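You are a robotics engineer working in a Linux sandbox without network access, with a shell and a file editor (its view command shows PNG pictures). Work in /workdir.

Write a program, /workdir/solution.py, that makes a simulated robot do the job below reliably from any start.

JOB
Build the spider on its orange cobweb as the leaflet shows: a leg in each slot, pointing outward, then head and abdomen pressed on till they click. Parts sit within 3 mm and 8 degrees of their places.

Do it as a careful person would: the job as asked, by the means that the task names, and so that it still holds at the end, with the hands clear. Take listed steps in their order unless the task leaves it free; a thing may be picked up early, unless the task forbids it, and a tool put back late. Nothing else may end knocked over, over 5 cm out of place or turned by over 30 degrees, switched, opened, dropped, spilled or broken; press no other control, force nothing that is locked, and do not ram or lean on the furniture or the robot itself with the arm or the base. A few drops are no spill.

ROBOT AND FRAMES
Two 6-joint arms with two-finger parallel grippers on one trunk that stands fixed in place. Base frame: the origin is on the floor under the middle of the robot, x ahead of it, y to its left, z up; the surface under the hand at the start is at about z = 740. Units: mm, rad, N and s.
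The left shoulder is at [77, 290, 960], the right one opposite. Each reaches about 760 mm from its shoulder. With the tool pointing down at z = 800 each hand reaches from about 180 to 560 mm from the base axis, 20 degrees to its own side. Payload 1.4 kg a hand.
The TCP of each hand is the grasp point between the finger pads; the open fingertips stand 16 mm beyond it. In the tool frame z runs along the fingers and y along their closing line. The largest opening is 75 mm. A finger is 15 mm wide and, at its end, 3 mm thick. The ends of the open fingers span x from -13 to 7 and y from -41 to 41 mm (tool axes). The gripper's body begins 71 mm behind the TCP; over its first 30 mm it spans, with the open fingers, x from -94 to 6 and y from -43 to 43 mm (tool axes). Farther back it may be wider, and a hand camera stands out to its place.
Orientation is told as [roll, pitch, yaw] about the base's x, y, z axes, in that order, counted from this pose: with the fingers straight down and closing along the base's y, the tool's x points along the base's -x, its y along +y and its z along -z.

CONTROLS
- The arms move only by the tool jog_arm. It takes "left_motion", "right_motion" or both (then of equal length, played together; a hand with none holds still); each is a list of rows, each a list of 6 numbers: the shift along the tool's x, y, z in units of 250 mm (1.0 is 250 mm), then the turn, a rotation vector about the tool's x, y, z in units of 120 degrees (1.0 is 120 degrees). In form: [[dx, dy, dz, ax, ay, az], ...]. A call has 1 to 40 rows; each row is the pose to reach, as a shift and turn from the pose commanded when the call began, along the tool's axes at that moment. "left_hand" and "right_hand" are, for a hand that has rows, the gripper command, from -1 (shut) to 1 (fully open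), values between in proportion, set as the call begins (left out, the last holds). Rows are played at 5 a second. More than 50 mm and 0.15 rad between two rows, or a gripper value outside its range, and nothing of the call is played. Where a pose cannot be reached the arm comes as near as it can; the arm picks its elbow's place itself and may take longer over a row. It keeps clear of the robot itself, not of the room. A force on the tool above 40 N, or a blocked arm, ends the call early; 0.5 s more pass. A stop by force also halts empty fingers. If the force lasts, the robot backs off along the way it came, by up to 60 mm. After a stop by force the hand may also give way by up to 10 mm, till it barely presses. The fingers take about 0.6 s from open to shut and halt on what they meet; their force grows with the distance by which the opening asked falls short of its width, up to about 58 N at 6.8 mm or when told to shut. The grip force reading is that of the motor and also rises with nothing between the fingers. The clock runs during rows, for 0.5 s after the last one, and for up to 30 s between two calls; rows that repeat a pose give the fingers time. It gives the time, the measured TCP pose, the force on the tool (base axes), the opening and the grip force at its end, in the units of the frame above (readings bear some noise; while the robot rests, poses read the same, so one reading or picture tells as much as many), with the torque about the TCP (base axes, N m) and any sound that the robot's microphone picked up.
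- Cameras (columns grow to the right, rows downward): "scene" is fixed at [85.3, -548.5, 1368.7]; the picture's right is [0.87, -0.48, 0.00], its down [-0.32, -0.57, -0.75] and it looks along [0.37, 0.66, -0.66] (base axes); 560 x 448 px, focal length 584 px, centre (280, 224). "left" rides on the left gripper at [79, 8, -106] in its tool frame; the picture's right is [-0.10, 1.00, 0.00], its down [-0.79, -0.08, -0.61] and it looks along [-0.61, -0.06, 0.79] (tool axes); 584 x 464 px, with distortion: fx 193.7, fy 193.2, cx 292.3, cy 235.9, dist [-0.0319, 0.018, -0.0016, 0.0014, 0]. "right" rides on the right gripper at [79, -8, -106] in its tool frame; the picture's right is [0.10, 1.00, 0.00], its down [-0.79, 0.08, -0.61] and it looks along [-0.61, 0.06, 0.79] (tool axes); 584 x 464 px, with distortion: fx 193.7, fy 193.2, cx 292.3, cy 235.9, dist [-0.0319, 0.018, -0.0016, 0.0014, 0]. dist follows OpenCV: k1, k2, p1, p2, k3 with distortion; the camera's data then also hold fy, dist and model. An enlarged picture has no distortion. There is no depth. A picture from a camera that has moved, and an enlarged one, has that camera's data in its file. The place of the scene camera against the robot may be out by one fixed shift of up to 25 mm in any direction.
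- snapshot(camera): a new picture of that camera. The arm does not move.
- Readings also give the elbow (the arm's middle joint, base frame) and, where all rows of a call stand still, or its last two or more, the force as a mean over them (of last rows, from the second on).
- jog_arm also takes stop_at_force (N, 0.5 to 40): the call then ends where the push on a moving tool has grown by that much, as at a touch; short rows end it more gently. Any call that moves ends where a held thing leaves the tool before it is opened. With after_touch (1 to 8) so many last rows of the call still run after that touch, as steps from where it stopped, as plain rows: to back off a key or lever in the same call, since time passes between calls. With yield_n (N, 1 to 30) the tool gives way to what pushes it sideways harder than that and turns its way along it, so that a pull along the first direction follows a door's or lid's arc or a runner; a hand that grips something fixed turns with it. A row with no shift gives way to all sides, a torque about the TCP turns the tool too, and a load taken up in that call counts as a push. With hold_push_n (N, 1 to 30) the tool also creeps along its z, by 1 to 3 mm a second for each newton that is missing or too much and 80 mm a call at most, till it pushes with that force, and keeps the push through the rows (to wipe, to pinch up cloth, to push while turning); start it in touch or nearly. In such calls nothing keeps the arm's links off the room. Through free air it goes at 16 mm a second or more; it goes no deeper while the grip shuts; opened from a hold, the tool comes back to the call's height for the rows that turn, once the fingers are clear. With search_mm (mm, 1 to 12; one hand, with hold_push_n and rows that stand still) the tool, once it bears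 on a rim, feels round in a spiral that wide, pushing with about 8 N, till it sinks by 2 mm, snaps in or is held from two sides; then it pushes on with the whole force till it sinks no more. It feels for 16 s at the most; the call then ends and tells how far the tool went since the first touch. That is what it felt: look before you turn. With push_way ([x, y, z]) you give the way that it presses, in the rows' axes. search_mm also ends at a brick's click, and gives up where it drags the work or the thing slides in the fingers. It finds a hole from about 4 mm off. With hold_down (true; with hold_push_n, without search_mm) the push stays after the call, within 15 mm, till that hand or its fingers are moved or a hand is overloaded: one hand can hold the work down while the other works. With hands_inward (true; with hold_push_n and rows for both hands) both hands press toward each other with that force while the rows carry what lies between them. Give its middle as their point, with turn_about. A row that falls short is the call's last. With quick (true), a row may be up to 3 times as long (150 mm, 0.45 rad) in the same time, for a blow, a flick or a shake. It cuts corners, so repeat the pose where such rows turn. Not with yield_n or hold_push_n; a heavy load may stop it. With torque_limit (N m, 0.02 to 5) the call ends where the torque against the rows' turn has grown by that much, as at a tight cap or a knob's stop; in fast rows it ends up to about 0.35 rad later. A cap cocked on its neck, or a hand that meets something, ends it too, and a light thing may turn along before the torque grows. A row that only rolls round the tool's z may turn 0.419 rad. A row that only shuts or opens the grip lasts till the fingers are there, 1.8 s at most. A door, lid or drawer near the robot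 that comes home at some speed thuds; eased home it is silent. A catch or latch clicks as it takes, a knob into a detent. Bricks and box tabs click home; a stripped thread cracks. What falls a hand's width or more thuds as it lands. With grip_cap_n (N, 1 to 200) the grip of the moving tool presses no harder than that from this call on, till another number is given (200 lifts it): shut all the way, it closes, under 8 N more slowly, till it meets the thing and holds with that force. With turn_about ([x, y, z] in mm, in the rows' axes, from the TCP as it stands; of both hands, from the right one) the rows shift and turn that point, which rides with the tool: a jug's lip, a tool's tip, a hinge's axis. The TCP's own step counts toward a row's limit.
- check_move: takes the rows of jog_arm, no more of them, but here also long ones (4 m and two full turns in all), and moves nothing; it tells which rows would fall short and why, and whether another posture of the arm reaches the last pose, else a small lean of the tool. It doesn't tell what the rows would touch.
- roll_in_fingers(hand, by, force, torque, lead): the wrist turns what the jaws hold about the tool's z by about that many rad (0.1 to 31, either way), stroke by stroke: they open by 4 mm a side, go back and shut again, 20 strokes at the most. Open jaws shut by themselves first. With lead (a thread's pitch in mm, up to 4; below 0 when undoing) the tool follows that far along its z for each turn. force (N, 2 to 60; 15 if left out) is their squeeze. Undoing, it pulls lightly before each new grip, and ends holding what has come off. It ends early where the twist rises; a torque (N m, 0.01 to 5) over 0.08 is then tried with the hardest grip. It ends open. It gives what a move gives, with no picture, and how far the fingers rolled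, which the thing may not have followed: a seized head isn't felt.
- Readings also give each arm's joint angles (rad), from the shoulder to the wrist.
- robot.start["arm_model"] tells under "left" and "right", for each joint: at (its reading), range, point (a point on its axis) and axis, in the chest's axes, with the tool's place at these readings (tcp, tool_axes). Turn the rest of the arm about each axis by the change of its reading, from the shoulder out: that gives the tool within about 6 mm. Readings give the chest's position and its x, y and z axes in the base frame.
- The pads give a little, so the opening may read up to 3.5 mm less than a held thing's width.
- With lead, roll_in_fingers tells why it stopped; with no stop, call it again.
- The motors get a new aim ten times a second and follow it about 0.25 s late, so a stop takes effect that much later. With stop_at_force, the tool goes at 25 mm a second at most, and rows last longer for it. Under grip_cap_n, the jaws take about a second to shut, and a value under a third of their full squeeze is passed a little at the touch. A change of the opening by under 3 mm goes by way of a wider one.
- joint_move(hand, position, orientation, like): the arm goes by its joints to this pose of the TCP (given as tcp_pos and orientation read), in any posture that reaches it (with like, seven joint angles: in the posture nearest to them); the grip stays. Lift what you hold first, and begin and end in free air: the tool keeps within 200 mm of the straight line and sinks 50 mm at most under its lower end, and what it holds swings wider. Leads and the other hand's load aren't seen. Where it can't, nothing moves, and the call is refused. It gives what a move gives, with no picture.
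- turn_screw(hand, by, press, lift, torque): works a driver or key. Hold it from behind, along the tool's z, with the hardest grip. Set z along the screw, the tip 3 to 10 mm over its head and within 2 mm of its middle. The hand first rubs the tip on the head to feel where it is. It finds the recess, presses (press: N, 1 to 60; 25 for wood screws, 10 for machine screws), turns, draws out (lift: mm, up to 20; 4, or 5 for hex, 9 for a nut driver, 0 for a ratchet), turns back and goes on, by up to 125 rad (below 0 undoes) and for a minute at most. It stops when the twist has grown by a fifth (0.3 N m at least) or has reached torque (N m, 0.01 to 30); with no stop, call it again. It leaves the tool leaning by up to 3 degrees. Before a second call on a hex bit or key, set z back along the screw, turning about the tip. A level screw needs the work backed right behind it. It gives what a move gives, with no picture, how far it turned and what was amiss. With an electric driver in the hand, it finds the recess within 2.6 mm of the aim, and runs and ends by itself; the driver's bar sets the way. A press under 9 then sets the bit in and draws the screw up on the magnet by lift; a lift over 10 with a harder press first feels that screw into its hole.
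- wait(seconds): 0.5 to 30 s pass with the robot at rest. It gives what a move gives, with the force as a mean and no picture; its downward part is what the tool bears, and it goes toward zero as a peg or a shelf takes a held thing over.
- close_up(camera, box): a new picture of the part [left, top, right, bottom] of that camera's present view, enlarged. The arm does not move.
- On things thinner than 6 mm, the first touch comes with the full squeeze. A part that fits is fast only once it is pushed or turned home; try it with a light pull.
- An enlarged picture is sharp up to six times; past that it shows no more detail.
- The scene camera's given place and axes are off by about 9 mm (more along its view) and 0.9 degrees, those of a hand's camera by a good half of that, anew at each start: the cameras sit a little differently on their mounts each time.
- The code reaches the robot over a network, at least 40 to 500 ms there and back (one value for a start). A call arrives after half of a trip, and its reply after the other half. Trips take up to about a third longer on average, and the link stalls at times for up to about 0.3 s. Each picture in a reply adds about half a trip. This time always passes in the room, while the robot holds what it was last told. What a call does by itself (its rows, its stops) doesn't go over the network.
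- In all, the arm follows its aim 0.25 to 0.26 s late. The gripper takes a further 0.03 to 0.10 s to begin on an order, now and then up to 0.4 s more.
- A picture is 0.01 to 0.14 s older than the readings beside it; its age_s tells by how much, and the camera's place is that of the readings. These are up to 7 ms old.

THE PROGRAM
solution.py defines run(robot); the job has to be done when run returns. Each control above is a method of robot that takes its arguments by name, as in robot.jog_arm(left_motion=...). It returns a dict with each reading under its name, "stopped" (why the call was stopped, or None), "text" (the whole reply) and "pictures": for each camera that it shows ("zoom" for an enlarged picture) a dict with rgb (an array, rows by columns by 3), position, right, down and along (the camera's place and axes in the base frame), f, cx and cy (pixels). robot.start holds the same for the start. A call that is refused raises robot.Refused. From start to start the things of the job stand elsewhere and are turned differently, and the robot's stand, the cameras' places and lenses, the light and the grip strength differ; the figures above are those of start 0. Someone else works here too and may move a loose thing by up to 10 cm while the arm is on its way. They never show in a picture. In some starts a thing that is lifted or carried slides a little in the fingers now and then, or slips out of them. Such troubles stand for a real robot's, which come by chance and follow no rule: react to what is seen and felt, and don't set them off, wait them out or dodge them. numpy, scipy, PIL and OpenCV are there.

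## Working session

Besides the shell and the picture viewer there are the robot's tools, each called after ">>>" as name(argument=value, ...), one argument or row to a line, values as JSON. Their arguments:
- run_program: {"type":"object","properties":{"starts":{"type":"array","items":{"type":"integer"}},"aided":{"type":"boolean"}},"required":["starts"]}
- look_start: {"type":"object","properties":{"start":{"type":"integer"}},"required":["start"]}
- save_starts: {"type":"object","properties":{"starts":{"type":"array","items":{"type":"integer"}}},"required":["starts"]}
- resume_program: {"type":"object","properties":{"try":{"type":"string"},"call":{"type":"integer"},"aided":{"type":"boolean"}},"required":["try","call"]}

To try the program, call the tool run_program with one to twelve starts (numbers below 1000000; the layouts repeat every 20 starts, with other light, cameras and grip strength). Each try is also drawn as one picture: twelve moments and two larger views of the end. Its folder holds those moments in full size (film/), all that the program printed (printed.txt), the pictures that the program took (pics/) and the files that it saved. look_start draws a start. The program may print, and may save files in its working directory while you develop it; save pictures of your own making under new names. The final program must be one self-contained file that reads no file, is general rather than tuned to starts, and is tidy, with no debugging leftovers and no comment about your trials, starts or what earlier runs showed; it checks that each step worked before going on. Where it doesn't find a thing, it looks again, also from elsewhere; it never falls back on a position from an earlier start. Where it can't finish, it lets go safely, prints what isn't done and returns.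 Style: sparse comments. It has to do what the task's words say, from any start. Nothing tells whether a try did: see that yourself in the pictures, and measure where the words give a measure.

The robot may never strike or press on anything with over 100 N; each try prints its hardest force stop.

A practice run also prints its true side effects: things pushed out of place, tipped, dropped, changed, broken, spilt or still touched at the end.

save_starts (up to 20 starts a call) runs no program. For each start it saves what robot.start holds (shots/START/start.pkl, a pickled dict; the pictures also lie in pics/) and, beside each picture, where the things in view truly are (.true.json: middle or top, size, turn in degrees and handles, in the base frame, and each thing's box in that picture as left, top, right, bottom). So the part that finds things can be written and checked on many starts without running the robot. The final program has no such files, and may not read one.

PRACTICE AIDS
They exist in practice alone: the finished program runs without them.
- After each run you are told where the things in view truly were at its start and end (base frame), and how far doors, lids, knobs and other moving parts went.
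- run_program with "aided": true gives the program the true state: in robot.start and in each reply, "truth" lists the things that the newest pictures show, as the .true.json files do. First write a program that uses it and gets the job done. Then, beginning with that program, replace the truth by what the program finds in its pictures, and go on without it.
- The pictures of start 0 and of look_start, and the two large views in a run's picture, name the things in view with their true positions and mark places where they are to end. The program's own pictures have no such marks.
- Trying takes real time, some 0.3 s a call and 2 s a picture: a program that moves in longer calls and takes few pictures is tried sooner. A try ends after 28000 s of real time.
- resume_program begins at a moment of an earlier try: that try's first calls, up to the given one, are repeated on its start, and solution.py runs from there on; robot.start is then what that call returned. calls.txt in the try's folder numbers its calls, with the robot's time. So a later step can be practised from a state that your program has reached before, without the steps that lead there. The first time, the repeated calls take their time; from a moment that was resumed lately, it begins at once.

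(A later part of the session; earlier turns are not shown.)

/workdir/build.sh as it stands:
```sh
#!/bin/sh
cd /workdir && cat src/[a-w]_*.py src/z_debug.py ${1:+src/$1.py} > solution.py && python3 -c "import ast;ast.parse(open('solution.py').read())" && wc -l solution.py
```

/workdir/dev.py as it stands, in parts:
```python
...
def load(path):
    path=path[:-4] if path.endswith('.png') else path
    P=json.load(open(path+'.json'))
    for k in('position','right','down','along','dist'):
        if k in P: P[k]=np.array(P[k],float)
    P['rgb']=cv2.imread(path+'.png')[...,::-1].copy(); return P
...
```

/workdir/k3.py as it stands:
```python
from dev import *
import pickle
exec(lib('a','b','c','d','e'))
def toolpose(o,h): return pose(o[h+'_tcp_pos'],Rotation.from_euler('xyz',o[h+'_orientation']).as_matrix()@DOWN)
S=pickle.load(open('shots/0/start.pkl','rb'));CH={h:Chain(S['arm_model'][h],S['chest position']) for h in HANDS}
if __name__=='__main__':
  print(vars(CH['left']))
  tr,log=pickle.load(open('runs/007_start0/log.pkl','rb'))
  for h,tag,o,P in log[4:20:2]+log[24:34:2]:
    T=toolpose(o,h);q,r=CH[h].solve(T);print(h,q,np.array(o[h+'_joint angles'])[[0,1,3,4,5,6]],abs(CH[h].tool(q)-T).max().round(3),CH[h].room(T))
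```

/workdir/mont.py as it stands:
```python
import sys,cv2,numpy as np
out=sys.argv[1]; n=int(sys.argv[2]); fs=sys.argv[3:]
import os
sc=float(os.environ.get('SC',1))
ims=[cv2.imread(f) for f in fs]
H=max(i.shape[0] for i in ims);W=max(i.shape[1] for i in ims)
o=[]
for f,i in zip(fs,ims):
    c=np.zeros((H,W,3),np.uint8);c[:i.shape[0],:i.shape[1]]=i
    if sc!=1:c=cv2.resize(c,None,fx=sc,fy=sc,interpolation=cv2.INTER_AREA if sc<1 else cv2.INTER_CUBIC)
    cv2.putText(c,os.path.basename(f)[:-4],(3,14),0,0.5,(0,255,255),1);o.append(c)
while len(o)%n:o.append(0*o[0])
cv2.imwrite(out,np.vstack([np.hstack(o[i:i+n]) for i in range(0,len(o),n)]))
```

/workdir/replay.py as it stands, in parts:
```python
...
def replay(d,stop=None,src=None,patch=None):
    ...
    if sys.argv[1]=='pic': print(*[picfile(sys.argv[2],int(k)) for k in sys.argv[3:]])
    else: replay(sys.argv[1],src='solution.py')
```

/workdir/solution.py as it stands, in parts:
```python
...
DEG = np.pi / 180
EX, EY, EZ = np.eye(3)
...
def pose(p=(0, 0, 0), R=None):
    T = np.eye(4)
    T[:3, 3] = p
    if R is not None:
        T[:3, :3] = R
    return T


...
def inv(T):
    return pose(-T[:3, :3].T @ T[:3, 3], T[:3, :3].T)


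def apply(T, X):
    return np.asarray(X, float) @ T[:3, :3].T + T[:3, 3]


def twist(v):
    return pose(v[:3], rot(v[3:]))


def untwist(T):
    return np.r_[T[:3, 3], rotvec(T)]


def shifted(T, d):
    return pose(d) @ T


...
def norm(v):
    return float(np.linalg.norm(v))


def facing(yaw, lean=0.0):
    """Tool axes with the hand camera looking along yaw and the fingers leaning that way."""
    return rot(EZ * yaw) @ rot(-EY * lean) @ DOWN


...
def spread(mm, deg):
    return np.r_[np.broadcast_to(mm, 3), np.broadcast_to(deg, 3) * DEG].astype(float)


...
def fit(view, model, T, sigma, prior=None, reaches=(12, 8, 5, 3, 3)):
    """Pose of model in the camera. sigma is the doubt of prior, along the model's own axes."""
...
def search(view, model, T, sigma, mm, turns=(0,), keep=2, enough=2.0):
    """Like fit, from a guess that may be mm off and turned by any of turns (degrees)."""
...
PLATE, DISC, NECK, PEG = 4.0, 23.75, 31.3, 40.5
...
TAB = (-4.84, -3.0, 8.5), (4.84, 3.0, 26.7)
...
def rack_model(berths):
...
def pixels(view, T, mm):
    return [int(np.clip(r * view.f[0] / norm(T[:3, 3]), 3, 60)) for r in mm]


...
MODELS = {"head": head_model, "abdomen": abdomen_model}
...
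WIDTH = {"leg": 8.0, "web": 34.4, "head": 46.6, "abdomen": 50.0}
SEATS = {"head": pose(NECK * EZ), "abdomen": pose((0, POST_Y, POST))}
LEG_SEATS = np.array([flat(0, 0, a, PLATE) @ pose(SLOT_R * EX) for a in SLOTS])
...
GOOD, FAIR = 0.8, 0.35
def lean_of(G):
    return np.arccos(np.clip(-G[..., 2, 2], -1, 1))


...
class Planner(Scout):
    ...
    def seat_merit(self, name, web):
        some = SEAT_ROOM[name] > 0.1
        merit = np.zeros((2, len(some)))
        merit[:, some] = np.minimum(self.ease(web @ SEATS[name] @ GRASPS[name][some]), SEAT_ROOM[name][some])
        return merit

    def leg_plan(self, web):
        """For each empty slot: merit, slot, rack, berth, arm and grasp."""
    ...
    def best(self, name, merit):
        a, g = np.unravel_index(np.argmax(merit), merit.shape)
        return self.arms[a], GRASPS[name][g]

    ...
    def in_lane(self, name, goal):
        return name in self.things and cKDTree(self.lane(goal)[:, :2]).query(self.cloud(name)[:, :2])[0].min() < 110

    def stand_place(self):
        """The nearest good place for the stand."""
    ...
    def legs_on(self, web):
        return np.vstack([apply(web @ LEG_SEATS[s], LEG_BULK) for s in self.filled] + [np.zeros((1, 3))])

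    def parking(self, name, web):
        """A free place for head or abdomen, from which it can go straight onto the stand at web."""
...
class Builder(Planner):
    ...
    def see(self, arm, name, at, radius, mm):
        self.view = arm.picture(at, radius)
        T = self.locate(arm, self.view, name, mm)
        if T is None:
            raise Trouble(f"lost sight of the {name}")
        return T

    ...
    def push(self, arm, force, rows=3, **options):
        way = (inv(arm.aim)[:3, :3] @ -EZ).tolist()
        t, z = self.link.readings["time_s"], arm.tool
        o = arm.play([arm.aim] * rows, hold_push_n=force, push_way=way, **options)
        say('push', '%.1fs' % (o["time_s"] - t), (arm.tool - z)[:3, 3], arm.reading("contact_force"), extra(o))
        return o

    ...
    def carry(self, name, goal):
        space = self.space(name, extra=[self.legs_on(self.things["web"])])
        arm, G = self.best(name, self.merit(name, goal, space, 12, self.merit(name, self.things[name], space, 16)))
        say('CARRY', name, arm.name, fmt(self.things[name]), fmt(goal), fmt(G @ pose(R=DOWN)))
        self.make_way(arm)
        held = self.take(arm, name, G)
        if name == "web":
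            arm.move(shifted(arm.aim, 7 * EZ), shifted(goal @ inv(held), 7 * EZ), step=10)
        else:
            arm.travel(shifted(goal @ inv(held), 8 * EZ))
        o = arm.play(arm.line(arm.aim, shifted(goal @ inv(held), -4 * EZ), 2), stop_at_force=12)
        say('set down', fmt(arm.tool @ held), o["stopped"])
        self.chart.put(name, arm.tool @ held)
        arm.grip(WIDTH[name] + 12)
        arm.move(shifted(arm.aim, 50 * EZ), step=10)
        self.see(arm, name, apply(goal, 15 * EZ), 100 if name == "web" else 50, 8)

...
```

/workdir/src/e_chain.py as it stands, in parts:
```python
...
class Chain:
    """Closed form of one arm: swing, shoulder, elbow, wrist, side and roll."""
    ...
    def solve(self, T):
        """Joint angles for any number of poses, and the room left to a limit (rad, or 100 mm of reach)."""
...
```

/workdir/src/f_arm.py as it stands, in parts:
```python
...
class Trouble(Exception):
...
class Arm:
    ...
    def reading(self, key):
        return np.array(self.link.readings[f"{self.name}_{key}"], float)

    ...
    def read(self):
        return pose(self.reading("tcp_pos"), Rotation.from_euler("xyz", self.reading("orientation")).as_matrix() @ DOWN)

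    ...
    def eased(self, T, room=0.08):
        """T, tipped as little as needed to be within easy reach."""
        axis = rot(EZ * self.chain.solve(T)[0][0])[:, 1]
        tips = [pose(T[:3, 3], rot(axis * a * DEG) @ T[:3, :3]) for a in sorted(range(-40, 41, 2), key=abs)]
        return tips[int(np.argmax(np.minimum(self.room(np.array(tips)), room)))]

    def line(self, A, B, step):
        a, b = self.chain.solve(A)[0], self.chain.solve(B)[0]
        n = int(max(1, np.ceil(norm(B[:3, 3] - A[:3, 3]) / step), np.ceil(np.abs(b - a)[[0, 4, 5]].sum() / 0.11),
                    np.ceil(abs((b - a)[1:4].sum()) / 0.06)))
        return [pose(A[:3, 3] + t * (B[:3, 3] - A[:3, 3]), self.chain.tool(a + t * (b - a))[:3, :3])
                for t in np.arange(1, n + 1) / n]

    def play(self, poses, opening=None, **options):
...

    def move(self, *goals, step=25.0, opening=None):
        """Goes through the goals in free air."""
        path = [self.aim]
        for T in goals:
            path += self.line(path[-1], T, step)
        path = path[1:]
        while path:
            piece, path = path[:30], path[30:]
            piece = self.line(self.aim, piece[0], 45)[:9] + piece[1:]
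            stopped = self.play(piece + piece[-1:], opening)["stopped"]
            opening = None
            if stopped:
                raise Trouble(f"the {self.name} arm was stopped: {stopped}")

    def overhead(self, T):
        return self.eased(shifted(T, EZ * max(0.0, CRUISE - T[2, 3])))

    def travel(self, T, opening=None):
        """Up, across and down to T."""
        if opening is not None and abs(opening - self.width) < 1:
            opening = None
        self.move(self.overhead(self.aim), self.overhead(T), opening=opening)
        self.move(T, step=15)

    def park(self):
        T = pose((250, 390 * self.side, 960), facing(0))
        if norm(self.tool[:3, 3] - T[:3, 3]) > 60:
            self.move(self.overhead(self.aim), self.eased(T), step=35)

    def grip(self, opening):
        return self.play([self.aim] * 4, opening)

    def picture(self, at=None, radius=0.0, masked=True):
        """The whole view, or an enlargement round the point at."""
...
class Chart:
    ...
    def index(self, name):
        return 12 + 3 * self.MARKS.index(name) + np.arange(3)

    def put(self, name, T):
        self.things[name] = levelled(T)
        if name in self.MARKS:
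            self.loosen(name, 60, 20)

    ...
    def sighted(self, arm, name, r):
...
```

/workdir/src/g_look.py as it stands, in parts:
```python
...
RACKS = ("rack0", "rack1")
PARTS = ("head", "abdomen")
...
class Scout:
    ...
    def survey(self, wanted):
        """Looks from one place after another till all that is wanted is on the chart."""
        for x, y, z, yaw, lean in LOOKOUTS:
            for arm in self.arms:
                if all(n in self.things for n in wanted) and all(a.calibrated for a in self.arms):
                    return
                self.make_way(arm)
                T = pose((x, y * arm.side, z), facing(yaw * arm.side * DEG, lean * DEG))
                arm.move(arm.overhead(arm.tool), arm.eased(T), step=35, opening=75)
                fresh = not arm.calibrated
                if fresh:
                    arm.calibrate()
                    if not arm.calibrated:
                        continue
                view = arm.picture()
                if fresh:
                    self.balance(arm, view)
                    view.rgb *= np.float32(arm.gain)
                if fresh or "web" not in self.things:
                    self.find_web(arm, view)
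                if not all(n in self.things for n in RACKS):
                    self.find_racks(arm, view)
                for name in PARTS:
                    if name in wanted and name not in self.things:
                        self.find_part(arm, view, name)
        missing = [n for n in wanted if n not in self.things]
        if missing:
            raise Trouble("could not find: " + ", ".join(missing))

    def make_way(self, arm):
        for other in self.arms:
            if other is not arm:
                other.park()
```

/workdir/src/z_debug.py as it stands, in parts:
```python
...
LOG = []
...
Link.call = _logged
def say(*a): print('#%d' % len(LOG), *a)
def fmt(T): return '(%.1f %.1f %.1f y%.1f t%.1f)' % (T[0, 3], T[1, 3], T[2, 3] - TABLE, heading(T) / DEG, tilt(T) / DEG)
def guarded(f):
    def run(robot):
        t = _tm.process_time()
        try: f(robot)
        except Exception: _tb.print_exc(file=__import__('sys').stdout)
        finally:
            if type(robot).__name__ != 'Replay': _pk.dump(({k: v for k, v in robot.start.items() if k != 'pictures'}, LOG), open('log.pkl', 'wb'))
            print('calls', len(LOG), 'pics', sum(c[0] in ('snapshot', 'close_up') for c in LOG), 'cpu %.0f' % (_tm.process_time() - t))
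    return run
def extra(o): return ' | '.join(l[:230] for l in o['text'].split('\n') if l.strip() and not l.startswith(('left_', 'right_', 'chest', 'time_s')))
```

```bash
cd /workdir; python3 - <<'E'
s=open('src/f_arm.py').read()
a=s.index('    def move(');b=s.index('    def overhead(')
s=s[:a]+'''    def move(self, *goals, step=25.0, opening=None):
        """Goes through the goals in free air."""
        path = [self.aim]
        for T in goals:
            path += self.line(path[-1], T, step)
        for k in range(1, len(path), 39):
            piece = path[k:k + 39]
            if norm(untwist(inv(self.aim) @ piece[0]) / spread(48, 8.4)) > 1.3:
                raise Trouble(f"the {self.name} arm fell short")
            stopped = self.play(piece + piece[-1:], opening)["stopped"]
            opening = None
            if stopped:
                raise Trouble(f"the {self.name} arm was stopped: {stopped}")

    def lower(self, T, force):
        """Goes slowly to T, or till it is held up."""
        return self.play(self.line(self.aim, T, 2) + [T], stop_at_force=force)

    def rise(self, mm):
        self.move(shifted(self.aim, mm * EZ), step=8)

'''+s[b:]
open('src/f_arm.py','w').write(s)
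s=open('src/g_look.py').read()
s=s.replace('''arm.move(arm.overhead(arm.tool), arm.eased(T), step=35, opening=75)
                fresh = not arm.calibrated
''','''fresh = not arm.calibrated
                arm.move(arm.overhead(arm.aim), arm.eased(T), step=35, opening=75 if fresh else None)
''')
open('src/g_look.py','w').write(s)
E
cat > src/i_build.py <<'E'


# ---------------------------------------------------------------- handling

SLOT_DEPTH = DISC - PLATE - TAB[0][2]
PEG_DEPTH = PEG - NECK
NUDGES = ((0, 0), (0, 0), (-1, 0), (1, 0), (0, 0), (0, 1), (0, -1), (-2, 0), (2, 0))


class Builder(Planner):
    def locate(self, arm, name, mm):
        """Where a charted thing is in the last picture, or None."""
        T = inv(arm.camera) @ self.things[name]
        model = rack_model(self.racked[name]) if name in RACKS else MODELS.get(name, web_and_slots)
        sigma = spread((8, 8, 3), (0.7, 0.7, 8)) if name in PARTS else spread(8, 1.5)
        r = search(self.view, model, T, sigma, mm, enough=0.6)
        if name in PARTS:
            r = fit(self.view, model, r.T, sigma, T, pixels(self.view, T, (3, 2, 1, 0, 0)))
        say(name, '%.2f %d' % (r.share, r.hits), untwist(inv(T) @ r.T) / spread(1, 1))
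        if r.share < 0.3:
            return None
        if name in PARTS:
            self.chart.put(name, arm.camera @ r.T)
        else:
            self.chart.sighted(arm, name, r)
        return arm.camera @ r.T

    def see(self, arm, name, at, radius, mm):
        self.view = arm.picture(at, radius)
        T = self.locate(arm, name, mm)
        if T is None:
            raise Trouble(f"lost sight of the {name}")
        return T

    def acquaint(self):
        """Lets each arm see the web and its own rack from where it will work."""
        for arm in self.arms[::-1]:
            self.make_way(arm)
            rack = max(RACKS, key=lambda n: self.things[n][1, 3] * arm.side)
            for name, G in ((rack, pose((10, 0, 115), facing(0))), ("web", None)):
                T = self.things[name]
                W = T @ G if G is not None else pose(T[:3, 3] + [-15, 0, 125], facing(-arm.side * 70 * DEG))
                arm.move(arm.overhead(arm.aim), arm.eased(W))
                self.see(arm, name, T[:3, 3] + 15 * EZ, 105, 30)

    def in_hand(self, arm, model, held, sigma, mm):
        T = inv(arm.mount) @ held
        r = search(self.view, model, T, sigma, mm)
        say('in hand', '%.2f %d' % (r.share, r.hits), untwist(inv(T) @ r.T) / spread(1, 1), arm.width)
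        return arm.mount @ r.T

    def take_leg(self, arm, rack, y, G):
        leg = self.things[rack] @ pose(y * EY)
        arm.travel(shifted(leg @ G, 50 * EZ), 26)
        leg = self.see(arm, rack, apply(leg, (8, -y / 3, 22)), 85, 14) @ pose(y * EY)
        arm.move(shifted(leg @ G, 42 * EZ), leg @ G, step=10)
        arm.grip(0)
        leg = self.see(arm, rack, apply(leg, (8, 0, 22)), 60, 4) @ pose(y * EY)
        held = inv(arm.tool) @ leg
        say('held', untwist(G @ held) / spread(1, 1), arm.width)
        arm.rise(25)
        self.racked[rack].remove(y)
        return inv(G) @ twist(untwist(G @ held) * [1, 0, 1, 0, 1, 0])

    def insert(self, arm, name, seat, depth, held):
        """Brings the held thing down over its seat on the stand till it has entered."""
        def goal(gap, nudge=(0, 0)):
            return shifted(web @ seat @ pose((*nudge, 0)), (depth + gap) * EZ) @ inv(held)

        def error():
            return untwist(inv(web @ seat) @ arm.tool @ held) / spread(1, 1)

        leg, web = name == "leg", self.things["web"]
        model = leg_model if leg else MODELS[name]
        sigma = spread((0.8, 0.4, 2.5), (0.5, 3, 0.5)) if leg else spread((1, 1, 2), 3)
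        arm.travel(goal(36))
        web = self.see(arm, "web", apply(arm.tool @ held, (0, 0, 8 if leg else -10)), 70 if leg else 80, 14)
        held = self.in_hand(arm, model, held, sigma, 3)
        arm.move(goal(6), step=8)
        for nudge in NUDGES:
            web = self.see(arm, "web", apply(arm.tool @ held, (0, 0, 8 if leg else 0)), 50 if leg else 70, 4)
            self.in_hand(arm, model, held, sigma, 2)
            arm.move(goal(3, nudge), step=4)
            e = error()
            o = arm.lower(goal(-depth - 1.5, nudge), 14)
            say('DOWN', nudge, e[:3], error(), arm.reading("contact_force"), extra(o))
            if error()[2] < (3 if leg else depth - 3):
                return web, held
            arm.move(goal(5), step=4)
        raise Trouble(f"the {name} would not go in")

    def add_leg(self):
        merit, slot, rack, y, arm, G = min(self.leg_plan(self.things["web"]), key=lambda step: step[1])
        say('LEG', arm.name, y, slot, '%.2f %.0f' % (merit, lean_of(G) / DEG))
        self.make_way(arm)
        web, held = self.insert(arm, "leg", LEG_SEATS[slot], SLOT_DEPTH, self.take_leg(arm, rack, y, G))
        arm.grip(14)
        arm.rise(45)
        web2 = self.see(arm, "web", apply(web @ LEG_SEATS[slot], (15, 0, 30)), 70, 5)
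        self.in_hand(arm, leg_model, inv(arm.tool) @ web2 @ LEG_SEATS[slot], spread((0.5, 0.5, 5), (2, 1, 2)), 5)
        self.filled.append(slot)

    def take(self, arm, name, G):
        T = self.things[name]
        radius = 100 if name == "web" else 50
        arm.travel(shifted(T @ G, 50 * EZ), WIDTH[name] + 16)
        T = self.see(arm, name, apply(T, 15 * EZ), radius, 16)
        arm.move(shifted(T @ G, 40 * EZ), T @ G, step=10)
        arm.grip(0)
        if name == "web":
            T = self.see(arm, name, apply(T, 15 * EZ), radius, 5)
            held = inv(arm.tool) @ T
        else:
            held = inv(arm.tool) @ T
            held[:3, 3] *= [1, 0, 1]
            arm.rise(50)
            self.view = arm.picture(apply(arm.tool @ held, 15 * EZ), 45)
            held = self.in_hand(arm, MODELS[name], held, spread((1.5, 1.5, 1), (1.5, 1.5, 4)), 4)
        say('held', untwist(G @ held) / spread(1, 1), arm.width)
        return held

    def carry(self, name, goal):
        space = self.space(name, extra=[self.legs_on(self.things["web"])])
        arm, G = self.best(name, self.merit(name, goal, space, 12, self.merit(name, self.things[name], space, 16)))
        say('CARRY', name, arm.name, fmt(self.things[name]), fmt(goal), '%.0f' % (lean_of(G) / DEG))
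        self.make_way(arm)
        held = self.take(arm, name, G)
        if name == "web":
            arm.move(shifted(arm.aim, 7 * EZ), shifted(goal @ inv(held), 7 * EZ), step=10)
        else:
            arm.travel(shifted(goal @ inv(held), 10 * EZ))
        o = arm.lower(shifted(goal @ inv(held), -5 * EZ), 12)
        say('set down', fmt(arm.tool @ held), extra(o), arm.width)
        self.chart.put(name, arm.tool @ held)
        arm.grip(WIDTH[name] + 12)
        arm.rise(50)
        self.see(arm, name, apply(goal, 15 * EZ), 100 if name == "web" else 50, 8)

    def arrange(self):
        goal = self.stand_place()
        if goal is not self.things["web"]:
            for name in PARTS:
                if self.in_lane(name, goal):
                    self.carry(name, self.parking(name, goal))
            self.carry("web", goal)

    def add_part(self, name):
        for _ in range(2):
            web = self.things["web"]
            merit = self.merit(name, self.things[name], self.space(name), 16, self.seat_merit(name, web))
            if merit.max() > FAIR:
                break
            self.carry(name, self.parking(name, web))
        arm, G = self.best(name, merit)
        say('PART', name, arm.name, '%.2f %.0f' % (merit.max(), lean_of(G) / DEG))
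        self.make_way(arm)
        held = self.take(arm, name, G)
        del self.things[name]
        web, held = self.insert(arm, name, SEATS[name], PEG_DEPTH, held)
        error = lambda: untwist(inv(web @ SEATS[name]) @ arm.tool @ held) / spread(1, 1)
        for force in (15, 22, 30):
            o = arm.play([arm.aim] * 8, hold_push_n=force, push_way=(inv(arm.aim)[:3, :3] @ -EZ).tolist())
            say('PRESS', force, error(), arm.reading("contact_force"), extra(o))
            if "click" in o["text"]:
                break
        web = self.see(arm, "web", apply(arm.tool @ held, (0, 0, 0)), 70, 4)
        held = self.in_hand(arm, MODELS[name], held, spread(1.5, 3), 4)
        say('seen', error())
        arm.grip(WIDTH[name] + 6)
        arm.rise(50)
        web = self.see(arm, "web", apply(web @ SEATS[name], (0, 0, 0)), 70, 4)
        self.in_hand(arm, MODELS[name], inv(arm.tool) @ web @ SEATS[name], spread(3, 4), 6)
        self.fitted.append(name)
E
cat > src/x4.py <<'E'
@guarded
def run(robot):
    j = Builder(robot)
    j.survey(("web",) + RACKS + PARTS)
    j.acquaint()
    say(*[n + fmt(T) for n, T in j.things.items()])
    j.arrange()
    for k in range(8): j.add_leg()
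    for n in PARTS: j.add_part(n)
    for a in j.arms: a.park()
E
python3 - <<'E'
s=open('/workdir/src/z_debug.py').read()
s=s.replace("def say(*a): print('#%d' % len(LOG), *a)","""SAID = []
def say(*a):
    SAID.append(' '.join(str(x) for x in ('#%d' % len(LOG),) + a))
    if ECHO: print(SAID[-1])
ECHO = False""")
s=s.replace("        except Exception: _tb.print_exc(file=__import__('sys').stdout)","        except Exception as e: SAID.append(_tb.format_exc()); print('#%d' % len(LOG), 'EXC', repr(e)[:200])")
s=s.replace("            if type(robot).__name__ != 'Replay': _pk","            if type(robot).__name__ != 'Replay': open('said.txt', 'w').write('\\n'.join(SAID) + '\\n'); _pk")
s=s.replace("and not l.startswith(('left_', 'right_', 'chest', 'time_s'))","and not l.startswith(('left_', 'right_', 'chest', 'time_s', 'left joints', 'right joints'))")
open('/workdir/src/z_debug.py','w').write(s)
s=open('/workdir/replay.py').read()
s=s.replace("else: replay(sys.argv[1],src='solution.py')","else: replay(sys.argv[1],src='solution.py',patch=lambda G:G.update(ECHO=True))")
open('/workdir/replay.py','w').write(s)
E
./build.sh x4
```

```text
1458 solution.py
```

>>> run_program(
  starts=[12,9,3],
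)

```text
start 12: the program ran to its end; ended at 476 s after 205 calls; force stops 0; side effects: sp head is still touched; picture: runs/012_start12/film.png
truly, at the start (base frame, mm): cobweb stand middle [370.0, 23.0, 760.0], turned -91.0 degrees; spider leg middle [288.0, 204.0, 772.0], turned 90.0 degrees; spider leg middle [330.0, 204.0, 772.0], turned 90.0 degrees; spider leg middle [372.0, 204.0, 772.0], turned 90.0 degrees; spider leg middle [414.0, 204.0, 772.0], turned 90.0 degrees; spider leg middle [288.0, -140.0, 772.0], turned -90.0 degrees; spider leg middle [330.0, -140.0, 772.0], turned -90.0 degrees; spider leg middle [372.0, -140.0, 772.0], turned -90.0 degrees; spider leg middle [414.0, -140.0, 772.0], turned -90.0 degrees; spider head middle [481.0, 189.0, 753.0], turned -124.0 degrees; spider abdomen middle [498.0, -206.0, 761.0], turned -17.0 degrees; backbone middle [301.0, -288.0, 758.0], turned -70.0 degrees; leg bone middle [414.0, -281.0, 767.0], turned 180.0 degrees; ribcage middle [221.0, -308.0, 765.0], turned -98.0 degrees; leg bone middle [414.0, -319.0, 767.0], turned 180.0 degrees; grinning skull middle [302.0, -378.0, 773.0], turned -105.0 degrees
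truly, at the end (base frame, mm): cobweb stand middle [368.0, 23.0, 760.0], turned -92.0 degrees; spider leg middle [406.0, -16.0, 776.0], turned -45.0 degrees; spider leg middle [380.0, -30.0, 776.0], turned -77.0 degrees; spider leg middle [350.0, -29.0, 776.0], turned -109.0 degrees; spider leg middle [325.0, -11.0, 776.0], turned -141.0 degrees; spider leg middle [382.0, 76.0, 776.0], turned 75.0 degrees; spider leg middle [408.0, 60.0, 776.0], turned 42.0 degrees; spider leg middle [353.0, 76.0, 776.0], turned 106.0 degrees; spider leg middle [327.0, 60.0, 776.0], turned 138.0 degrees; spider head middle [368.0, 23.0, 786.0], turned -93.0 degrees; spider abdomen middle [498.0, -206.0, 761.0], turned -17.0 degrees; grinning skull middle [302.0, -378.0, 773.0], turned -105.0 degrees; ribcage middle [221.0, -308.0, 765.0], turned -98.0 degrees; pelvis middle [216.0, -408.0, 753.0], turned -80.0 degrees; backbone middle [301.0, -288.0, 758.0], turned -70.0 degrees; leg bone middle [414.0, -319.0, 767.0], turned 180.0 degrees
#205 EXC Trouble('lost sight of the web')
calls 205 pics 67 cpu 30

start 9: the program ran to its end; ended at 275 s after 118 calls; force stops 0; side effects: sp leg2 is still touched; picture: runs/012_start9/film.png
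truly, at the start (base frame, mm): cobweb stand middle [490.0, -26.0, 760.0], turned -86.0 degrees; spider leg middle [438.0, 154.0, 772.0], turned 90.0 degrees; spider leg middle [480.0, 154.0, 772.0], turned 90.0 degrees; spider leg middle [522.0, 154.0, 772.0], turned 90.0 degrees; spider leg middle [564.0, 154.0, 772.0], turned 90.0 degrees; spider leg middle [438.0, -190.0, 772.0], turned -90.0 degrees; spider leg middle [480.0, -190.0, 772.0], turned -90.0 degrees; spider leg middle [522.0, -190.0, 772.0], turned -90.0 degrees; spider leg middle [564.0, -190.0, 772.0], turned -90.0 degrees; spider head middle [332.0, 80.0, 753.0], turned -114.0 degrees; spider abdomen middle [320.0, -13.0, 761.0], turned -134.0 degrees; pelvis middle [366.0, -458.0, 753.0], turned -80.0 degrees; grinning skull middle [452.0, -428.0, 773.0], turned -105.0 degrees; ribcage middle [371.0, -358.0, 765.0], turned -98.0 degrees; graveyard plinth middle [501.0, -593.0, 771.0], turned -90.0 degrees; backbone middle [451.0, -338.0, 758.0], turned -70.0 degrees
truly, at the end (base frame, mm): cobweb stand middle [430.0, -35.0, 760.0], turned -101.0 degrees; spider leg middle [438.0, 154.0, 772.0], turned 90.0 degrees; spider leg middle [480.0, 154.0, 772.0], turned 90.0 degrees; spider leg middle [483.0, -6.0, 831.0], turned 33.0 degrees; spider leg middle [453.0, 15.0, 776.0], turned 65.0 degrees; spider leg middle [396.0, 9.0, 776.0], turned 128.0 degrees; spider leg middle [424.0, 20.0, 776.0], turned 96.0 degrees; spider leg middle [522.0, -190.0, 772.0], turned -90.0 degrees; spider leg middle [564.0, -190.0, 772.0], turned -90.0 degrees; spider head middle [332.0, 80.0, 753.0], turned -114.0 degrees; spider abdomen middle [329.0, -174.0, 761.0], turned -131.0 degrees; ribcage middle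 [371.0, -358.0, 765.0], turned -98.0 degrees; pelvis middle [366.0, -458.0, 753.0], turned -80.0 degrees; grinning skull middle [452.0, -428.0, 773.0], turned -105.0 degrees; leaflet middle [737.0, -108.0, 873.0], turned -85.0 degrees; backbone middle [451.0, -338.0, 758.0], turned -70.0 degrees
#118 EXC Trouble('lost sight of the web')
calls 118 pics 40 cpu 29

start 3: the program ran to its end; ended at 106 s after 38 calls; force stops 1, the hardest at 40 N; side effects: none; picture: runs/012_start3/film.png
truly, at the start (base frame, mm): cobweb stand middle [519.0, -20.0, 760.0], turned 89.0 degrees; spider leg middle [388.0, 154.0, 772.0], turned 90.0 degrees; spider leg middle [430.0, 154.0, 772.0], turned 90.0 degrees; spider leg middle [472.0, 154.0, 772.0], turned 90.0 degrees; spider leg middle [514.0, 154.0, 772.0], turned 90.0 degrees; spider leg middle [388.0, -190.0, 772.0], turned -90.0 degrees; spider leg middle [430.0, -190.0, 772.0], turned -90.0 degrees; spider leg middle [472.0, -190.0, 772.0], turned -90.0 degrees; spider leg middle [514.0, -190.0, 772.0], turned -90.0 degrees; spider head middle [306.0, 127.0, 753.0], turned -130.0 degrees; spider abdomen middle [312.0, -52.0, 761.0], turned -46.0 degrees; ribcage middle [321.0, -358.0, 765.0], turned -98.0 degrees; backbone middle [401.0, -338.0, 758.0], turned -70.0 degrees; leg bone middle [514.0, -331.0, 767.0], turned 180.0 degrees; grinning skull middle [402.0, -428.0, 773.0], turned -105.0 degrees; leg bone middle [514.0, -369.0, 767.0], turned 180.0 degrees
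truly, at the end (base frame, mm): cobweb stand middle [491.0, -11.0, 760.0], turned 89.0 degrees; spider leg middle [388.0, 154.0, 772.0], turned 90.0 degrees; spider leg middle [430.0, 154.0, 772.0], turned 90.0 degrees; spider leg middle [472.0, 154.0, 772.0], turned 90.0 degrees; spider leg middle [514.0, 154.0, 772.0], turned 90.0 degrees; spider leg middle [388.0, -190.0, 772.0], turned -90.0 degrees; spider leg middle [430.0, -190.0, 772.0], turned -90.0 degrees; spider leg middle [472.0, -190.0, 772.0], turned -90.0 degrees; spider leg middle [514.0, -190.0, 772.0], turned -90.0 degrees; spider head middle [306.0, 127.0, 753.0], turned -130.0 degrees; spider abdomen middle [312.0, -52.0, 761.0], turned -46.0 degrees; leaflet middle [781.0, -15.0, 873.0], turned -91.0 degrees; leg bone middle [514.0, -331.0, 767.0], turned 180.0 degrees; backbone middle [401.0, -338.0, 758.0], turned -70.0 degrees; leg bone middle [514.0, -369.0, 767.0], turned 180.0 degrees; ribcage middle [321.0, -358.0, 765.0], turned -98.0 degrees
#38 EXC Trouble('the right arm was stopped: stopped in row 15 (right hand): the force on the tool passed its limit at 40 N (the readings are from after the stop); the commanded pose is now the measured one')
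calls 38 pics 19 cpu 22
```

```bash
cd /workdir; grep -E 'DOWN|PRESS|LEG|PART' runs/012_start12/said.txt | cut -c1-200 | sed 's/stopped in row/stop/;s/(.* hand).*//'; tail -22 runs/012_start12/said.txt | head -9|cut -c1-150; echo; cut -c1-170 runs/012_start3/said.txt | head -16; echo;  cut -c1-170 runs/012_start9/said.txt | head -16; grep -B7 Traceback runs/012_start9/said.txt | cut -c1-150
```

```text
#26 LEG right 63.0 0 0.96 5
#42 DOWN 
#46 DOWN (0, 0) [ 1.2  -0.98 14.79] [ 0.56 -0.48 -0.23  0.09 -0.65 -0.03] [0.9 2.2 4. ] 
#49 LEG right 21.0 1 0.93 10
#64 DOWN (0, 0) [ 0.35 -0.68 16.81] [-0.9  -0.81  0.43 -0.01  0.08 -0.17] [0.1 1.3 0.8] 
#67 LEG left -63.0 2 0.97 5
#82 DOWN (0, 0) [ 0.15  0.16 14.53] [-0.41  0.49 -0.78 -0.01 -0.1  -0.04] [-0.2  1.2  4.2] 
#85 LEG left -21.0 3 0.95 10
#99 DOWN (0, 0) [ 0.32 -0.79 14.41] [ 0.42 -0.16 -0.73  0.15 -0.02  0.08] [-0.1  0.2  3.1] 
#102 LEG left -63.0 4 1.00 0
#117 DOWN (0, 0) [-0.16  1.56 15.85] [-0.49 -0.49 -1.06 -0.08 -0.    0.03] [-1.3  1.8  2. ] 
#120 LEG left -21.0 5 1.00 0
#134 DOWN (0, 0) [-0.78 -0.26 13.08] [-0.13  0.22  0.03 -0.02  0.18 -0.04] [-0.6 -0.6  4. ] 
#137 LEG left 21.0 6 1.00 0
#151 DOWN 
#155 DOWN (0, 0) [-0.16 -0.98 13.42] [ 1.68 -1.64 -1.24 -0.36 -0.09  0.05] [-7.   6.4  0.4] 
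#158 LEG left 63.0 7 1.00 0
#172 DOWN (0, 0) [-0.54  1.35 15.79] [ 0.45  0.03 -0.46 -0.15  0.28  0.14] [-2.8  2.2  1.4] 
#175 PART head left 0.80 0
#189 DOWN 
#193 DOWN 
#197 DOWN 
#201 DOWN (1, 0) [ 1.05  0.52 11.65] [ 0.71  1.05  2.72  0.03 -0.05 -0.05] [ 2.4 -1.5  7.5] 
#202 PRESS 15 [ 0.14  0.75 -2.9   0.1   0.12 -0.05] [ 1.7 -4.5 16.4] heard: snap
#203 PRESS 22 [-0.2   0.52 -3.92  0.36  0.55  0.08] [-0.1 -2.5 22.9] 
#204 PRESS 30 [-2.79 -2.05 -8.5  -0.11  1.16  0.14] [ 0.1 -3.5 29. ] 
    for n in PARTS: j.add_part(n)
#195 in hand 0.48 47 [-0.46  0.06  0.14  0.13  0.99 -0.42] 45.4
#197 DOWN (-1, 0) [-1.36 -0.58 10.13] [-1.95 -0.71  7.23 -0.01  0.32 -0.11] [-1.4  1.6  1.3] stopped in row 8 (left hand): the force on the tool chang
#199 web 0.52 218 [-0.08 -0.77 -0.02 -0.09 -0.03 -0.02]
#199 in hand 0.43 43 [-0.21  0.04 -0.37  0.9   1.35 -0.62] 45.4
#201 DOWN (1, 0) [ 1.05  0.52 11.65] [ 0.71  1.05  2.72  0.03 -0.05 -0.05] [ 2.4 -1.5  7.5] 
#202 PRESS 15 [ 0.14  0.75 -2.9   0.1   0.12 -0.05] [ 1.7 -4.5 16.4] heard: snap
#203 PRESS 22 [-0.2   0.52 -3.92  0.36  0.55  0.08] [-0.1 -2.5 22.9] 
#204 PRESS 30 [-2.79 -2.05 -8.5  -0.11  1.16  0.14] [ 0.1 -3.5 29. ] 
#205 web 0.12 46 [-0.97 -0.45  0.63 -0.42  0.87 -0.27]

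#18 rack1 0.81 363 [-1.19 -1.03 -0.09 -0.04 -0.53 -0.1 ]
#20 web 0.98 540 [ 5.32  3.84  1.27 -0.15 -0.43  0.18]
#23 rack0 0.80 383 [ 0.69  4.16 -0.55 -0.07  0.12 -0.19]
#25 web 0.98 533 [-1.7  -2.03  3.07 -0.41  0.41 -0.23]
#25 web(509.2 -20.5 0.0 y88.0 t0.0) rack0(440.7 123.3 0.0 y89.1 t0.0) rack1(437.3 -160.7 0.0 y-91.0 t0.0) head(303.1 126.9 0.0 y-133.7 t0.0) abdomen(303.6 -46.9 0.0 y-48.
#25 CARRY web right (509.2 -20.5 0.0 y88.0 t0.0) (479.2 -10.5 0.0 y88.0 t0.0) 0
#29 web 0.97 509 [ 2.83 -1.43  0.    0.05 -0.23 -0.05]
#32 web 0.97 428 [ 0.2   0.56 -0.77  0.03 -0.1  -0.02]
#32 held [-0.56 -0.35 -0.86 -0.24 -0.13 -0.17] 32.9
#34 set down (479.2 -10.6 -0.0 y88.3 t0.1) stopped in row 6 (right hand): the force on the tool changed by as much as was asked; the commanded pose now lies on the row's 
#37 web 0.96 496 [-0.57 -1.39  0.9  -0.01 -0.18 -0.17]
#37 LEG right 63.0 0 0.90 20
Traceback (most recent call last):
  File "solution.py", line 1442, in run
    try: f(robot)
         ~^^^^^^^

#16 rack1 0.83 407 [-2.    0.69 -5.76 -0.13 -1.01 -0.17]
#18 web 0.98 538 [-3.29 -2.    2.29  0.17  0.23  0.31]
#21 rack0 0.80 379 [-8.2  -2.22  4.08 -0.25 -0.51 -0.35]
#23 web 0.98 528 [ 1.11 -1.22  0.41 -0.11 -0.1  -0.01]
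#23 web(504.2 -28.5 0.0 y-86.9 t0.0) rack0(516.8 119.1 0.0 y89.1 t0.0) rack1(513.6 -163.4 0.0 y-90.8 t0.0) head(350.8 89.7 0.0 y-111.2 t0.0) abdomen(344.7 -6.4 0.0 y-131.
#23 CARRY abdomen right (344.7 -6.4 0.0 y-131.3 t0.0) (341.2 -175.3 0.0 y-131.3 t0.0) 0
#27 abdomen 0.78 140 [11.28 -3.71 -3.3   0.   -0.29 -3.63]
#31 in hand 0.82 111 [ 0.15 -3.07  1.97 -1.66 -0.47  0.55] 48.2
#31 held [ 0.16 -3.42  1.21 -1.53 -0.44  0.65] 48.2
#34 set down (341.7 -175.3 -3.1 y-131.5 t0.2)  48.2
#37 abdomen 0.80 144 [-0.28  0.46 -3.88 -0.11 -0.72 -0.32]
#37 CARRY web right (504.2 -28.5 0.0 y-86.9 t0.0) (444.2 -28.5 0.0 y-101.9 t0.0) 0
#40 web 0.98 520 [ 0.99  0.4   0.05  0.   -0.17  0.02]
#43 web 0.99 443 [ 0.68  0.29 -0.01 -0.05 -0.08 -0.09]
#43 held [ 0.84  0.66 -1.06 -0.18  0.01 -0.17] 33.0
#45 set down (444.1 -28.5 -0.3 y-101.7 t0.0)  33.0
#108 web 0.67 247 [ 1.98  0.14  0.54 -0.12  0.12  0.  ]
#108 in hand 0.64 67 [-0.13  0.74 -2.07  0.55  1.01 -0.96] 14.4
#108 LEG left -21.0 3 0.64 10
#111 rack0 0.87 363 [ 8.97  0.76 -0.52  0.27 -0.58  0.52]
#114 rack0 0.86 224 [ 3.23  0.72 -0.08 -0.04 -0.54  0.1 ]
#114 held [-0.96  0.05 -1.49 -0.12 -0.11 -0.21] 7.1
#118 web 0.09 36 [-8.83 -3.28  3.05  0.89  0.87  0.39]
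Traceback (most recent call last):
```

```bash
cd /workdir; SC=0.8 python3 mont.py pics/a.png 3 $(python3 replay.py pic runs/012_start12 194 196 205) $(python3 replay.py pic runs/012_start9 118) runs/012_start3/film/11* $(python3 replay.py pic runs/012_start3 37); ls runs/012_start3/film
```

```text
00_0s.png
01_10s.png
02_24s.png
03_34s.png
04_40s.png
05_55s.png
06_66s.png
07_79s.png
08_86s.png
09_93s.png
10_106s.png
11_106s.png
```

View /workdir/pics/a.png

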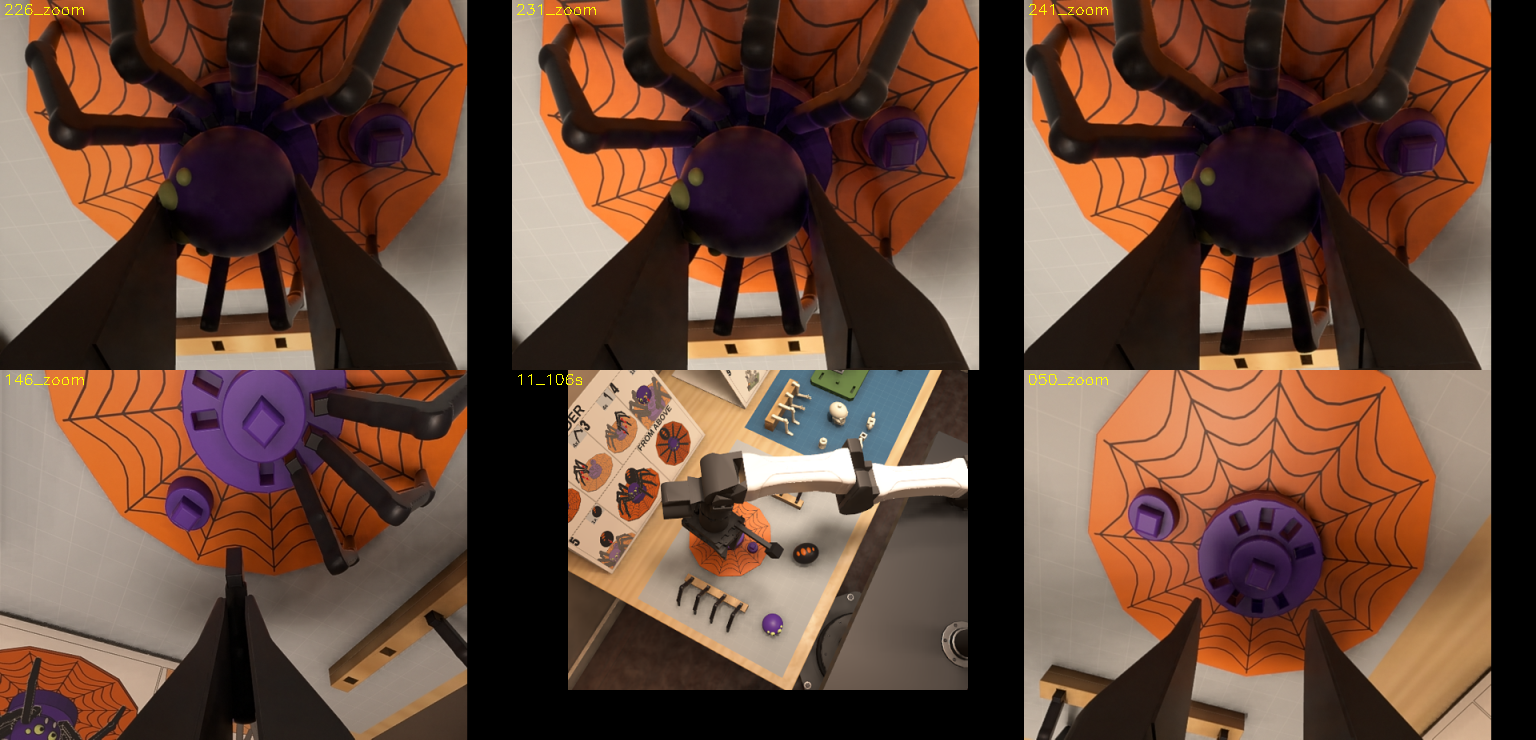

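```bash
cd /workdir; sed -i 's/stopped in row \([0-9]*\) (\(left\|right\) hand): the force on the tool changed.*/STOP\1/' runs/012*/said.txt; sed -n '/^#175/,/^#202/p' runs/012_start12/said.txt | cut -c1-150; grep -E '#(42|151) DOWN' runs/012_start12/said.txt;  sed -n '/^#45 set/,/^#118/p' runs/012_start9/said.txt | grep -v 'in hand'| cut -c1-130; python3 - <<'E'
exec(open('k3.py').read().split('if __name__')[0])
st,log=pickle.load(open('runs/012_start3/log.pkl','rb'))
ch=Chain(st['arm_model']['right'],st['chest position'])
print(np.degrees(ch.range).T)
C=toolpose(log[-2][2],'right')
for r in log[-1][1]['right_motion']:
    T=C@twist(np.array(r)*np.r_[[250]*3,[120*DEG]*3]);q,re=ch.solve(T);print(T[:3,3],np.degrees(q),re.round(3))
o=log[-1][2];print(o['text'][:900])
E
```

```text
#175 web 0.57 196 [-0.15 -0.39  0.62  0.29 -0.36 -0.13]
#175 in hand 0.47 31 [-0.01  0.42  0.33  1.01  0.07  2.55] 13.7
#175 PART head left 0.80 0
#178 head 0.68 115 [ 0.34 -3.67 -1.9   1.01 -0.37  1.18]
#182 in hand 0.43 55 [ 1.25  0.11 -0.66  0.47 -0.19  0.64] 45.4
#182 held [ 0.5   0.12 -0.85  0.36 -0.45  1.06] 45.4
#185 web 0.53 256 [-1.77  1.84 -0.01  0.07 -0.23  0.18]
#185 in hand 0.42 49 [ 0.7   0.53 -1.13  2.94  0.56  0.43] 45.4
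#187 web 0.53 224 [-0.87 -0.23 -0.26 -0.11 -0.16  0.08]
#187 in hand 0.41 40 [-2.09  0.49 -1.23 -2.64  2.47  5.47] 45.4
#189 DOWN (0, 0) [-0.02  0.75 13.27] [-1.2  -0.12  7.74  0.25  0.23  0.15] [0.8 0.1 2.6] STOP8
#191 web 0.52 219 [ 0.41 -0.25 -0.03 -0.03 -0.21 -0.08]
#191 in hand 0.44 43 [-0.69 -0.01 -0.64  0.44  2.44 -0.43] 45.4
#193 DOWN (0, 0) [-0.22 -0.05 10.78] [-0.66  0.26  7.27  0.11  0.23  0.25] [-2.   1.8  1.7] STOP8
#195 web 0.54 227 [ 0.73 -1.    0.39 -0.06 -0.16 -0.26]
#195 in hand 0.48 47 [-0.46  0.06  0.14  0.13  0.99 -0.42] 45.4
#197 DOWN (-1, 0) [-1.36 -0.58 10.13] [-1.95 -0.71  7.23 -0.01  0.32 -0.11] [-1.4  1.6  1.3] STOP8
#199 web 0.52 218 [-0.08 -0.77 -0.02 -0.09 -0.03 -0.02]
#199 in hand 0.43 43 [-0.21  0.04 -0.37  0.9   1.35 -0.62] 45.4
#201 DOWN (1, 0) [ 1.05  0.52 11.65] [ 0.71  1.05  2.72  0.03 -0.05 -0.05] [ 2.4 -1.5  7.5] 
#202 PRESS 15 [ 0.14  0.75 -2.9   0.1   0.12 -0.05] [ 1.7 -4.5 16.4] heard: snap
#42 DOWN (0, 0) [-1.79  0.42 15.12] [-2.8  -0.73 11.19 -0.07  0.98  0.01] [2.1 5.9 2.8] STOP8
#151 DOWN (0, 0) [-1.36  0.69 13.48] [-0.53  1.13 10.71  0.59  0.22 -0.34] [-5.7  6.9  0.8] STOP8
#45 set down (444.1 -28.5 -0.3 y-101.7 t0.0)  33.0
#48 web 0.98 511 [ 0.43  0.36  1.36 -0.08  0.01  0.01]
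#48 LEG right -63.0 0 1.00 0
#51 rack1 0.82 406 [ 0.19  0.03 -3.05 -0.26 -0.35 -0.  ]
#54 rack1 0.88 189 [-0.85  0.46 -1.86 -0.1  -0.42 -0.  ]
#54 held [-0.04 -0.69 -1.95 -0.13 -0.4   0.14] 7.1
#58 web 0.88 384 [-0.76  0.29  2.21 -0.07  0.34 -0.08]
#60 web 0.88 255 [ 0.59  1.14  0.61 -0.22  0.3  -0.22]
#62 DOWN (0, 0) [-0.04  0.1  15.05] [ 0.61  0.22 -1.11  0.08 -0.07 -0.11] [-1.1  0.2  1.7] 
#65 web 0.86 312 [-0.12 -0.4   0.9  -0.19  0.09 -0.  ]
#65 LEG right -21.0 1 1.00 0
#68 rack1 0.82 332 [ 1.02 -0.93 -2.95 -0.01 -0.44  0.07]
#71 rack1 0.90 231 [-0.39 -0.3  -1.78 -0.07 -0.34  0.  ]
#71 held [-0.78 -0.18 -0.29 -0.32 -0.37 -0.06] 6.8
#75 web 0.81 339 [-0.72 -0.7   2.5  -0.13  0.44  0.1 ]
#77 web 0.78 217 [ 0.63  0.23  0.9  -0.28  0.49 -0.16]
#79 DOWN (0, 0) [-0.52  0.18 14.39] [ 0.19 -0.11  1.09 -0.    0.24  0.04] [-0.6 -0.1  1.7] 
#82 web 0.78 272 [ 0.84  0.34  0.51 -0.18  0.23 -0.12]
#82 LEG left -63.0 2 0.63 20
#86 rack0 0.74 284 [-0.66 -5.55  1.34 -0.39  0.    0.02]
#89 rack0 0.73 126 [ 0.61  0.57 -1.91  0.2  -0.14  0.08]
#89 held [ 1.67  0.78 -2.49 -0.01 -0.22  0.11] 6.9
#93 web 0.74 342 [ 2.83 -1.53 -0.8  -0.25 -0.06 -0.44]
#95 web 0.72 212 [ 1.64 -0.95 -0.58 -0.29 -0.07 -0.17]
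#97 DOWN (0, 0) [-0.24  0.36 16.21] [-6.55 -0.73  9.36 -0.36  2.31 -0.01] [-1.5  4.5 11. ] 
#99 web 0.71 205 [ 4.37  0.58 -1.14 -0.05 -0.09  0.2 ]
#101 DOWN (0, 0) [-0.   -0.31 12.28] [-4.59  0.69 13.1   0.3   2.05  0.12] [ 2.8 -0.7  2. ] STOP9
#103 web 0.71 199 [ 3.9   0.3   1.16  0.05 -0.09 -0.09]
#105 DOWN (-1, 0) [ 0.31  0.3  11.25] [ 0.77 -0.31  1.04 -0.02 -0.43  0.14] [-0.5  0.2  4.2] 
#108 web 0.67 247 [ 1.98  0.14  0.54 -0.12  0.12  0.  ]
#108 LEG left -21.0 3 0.64 10
#111 rack0 0.87 363 [ 8.97  0.76 -0.52  0.27 -0.58  0.52]
#114 rack0 0.86 224 [ 3.23  0.72 -0.08 -0.04 -0.54  0.1 ]
#114 held [-0.96  0.05 -1.49 -0.12 -0.11 -0.21] 7.1
#118 web 0.09 36 [-8.83 -3.28  3.05  0.89  0.87  0.39]
[[-114.59  -88.    -57.3   -74.23  -88.   -118.  ]
 [ 114.59  118.    161.23  101.77   88.    118.  ]]Traceback (most recent call last):
  File "<stdin>", line 5, in <module>
  File "<string>", line 4, in toolpose
KeyError: 'right_tcp_pos'
```

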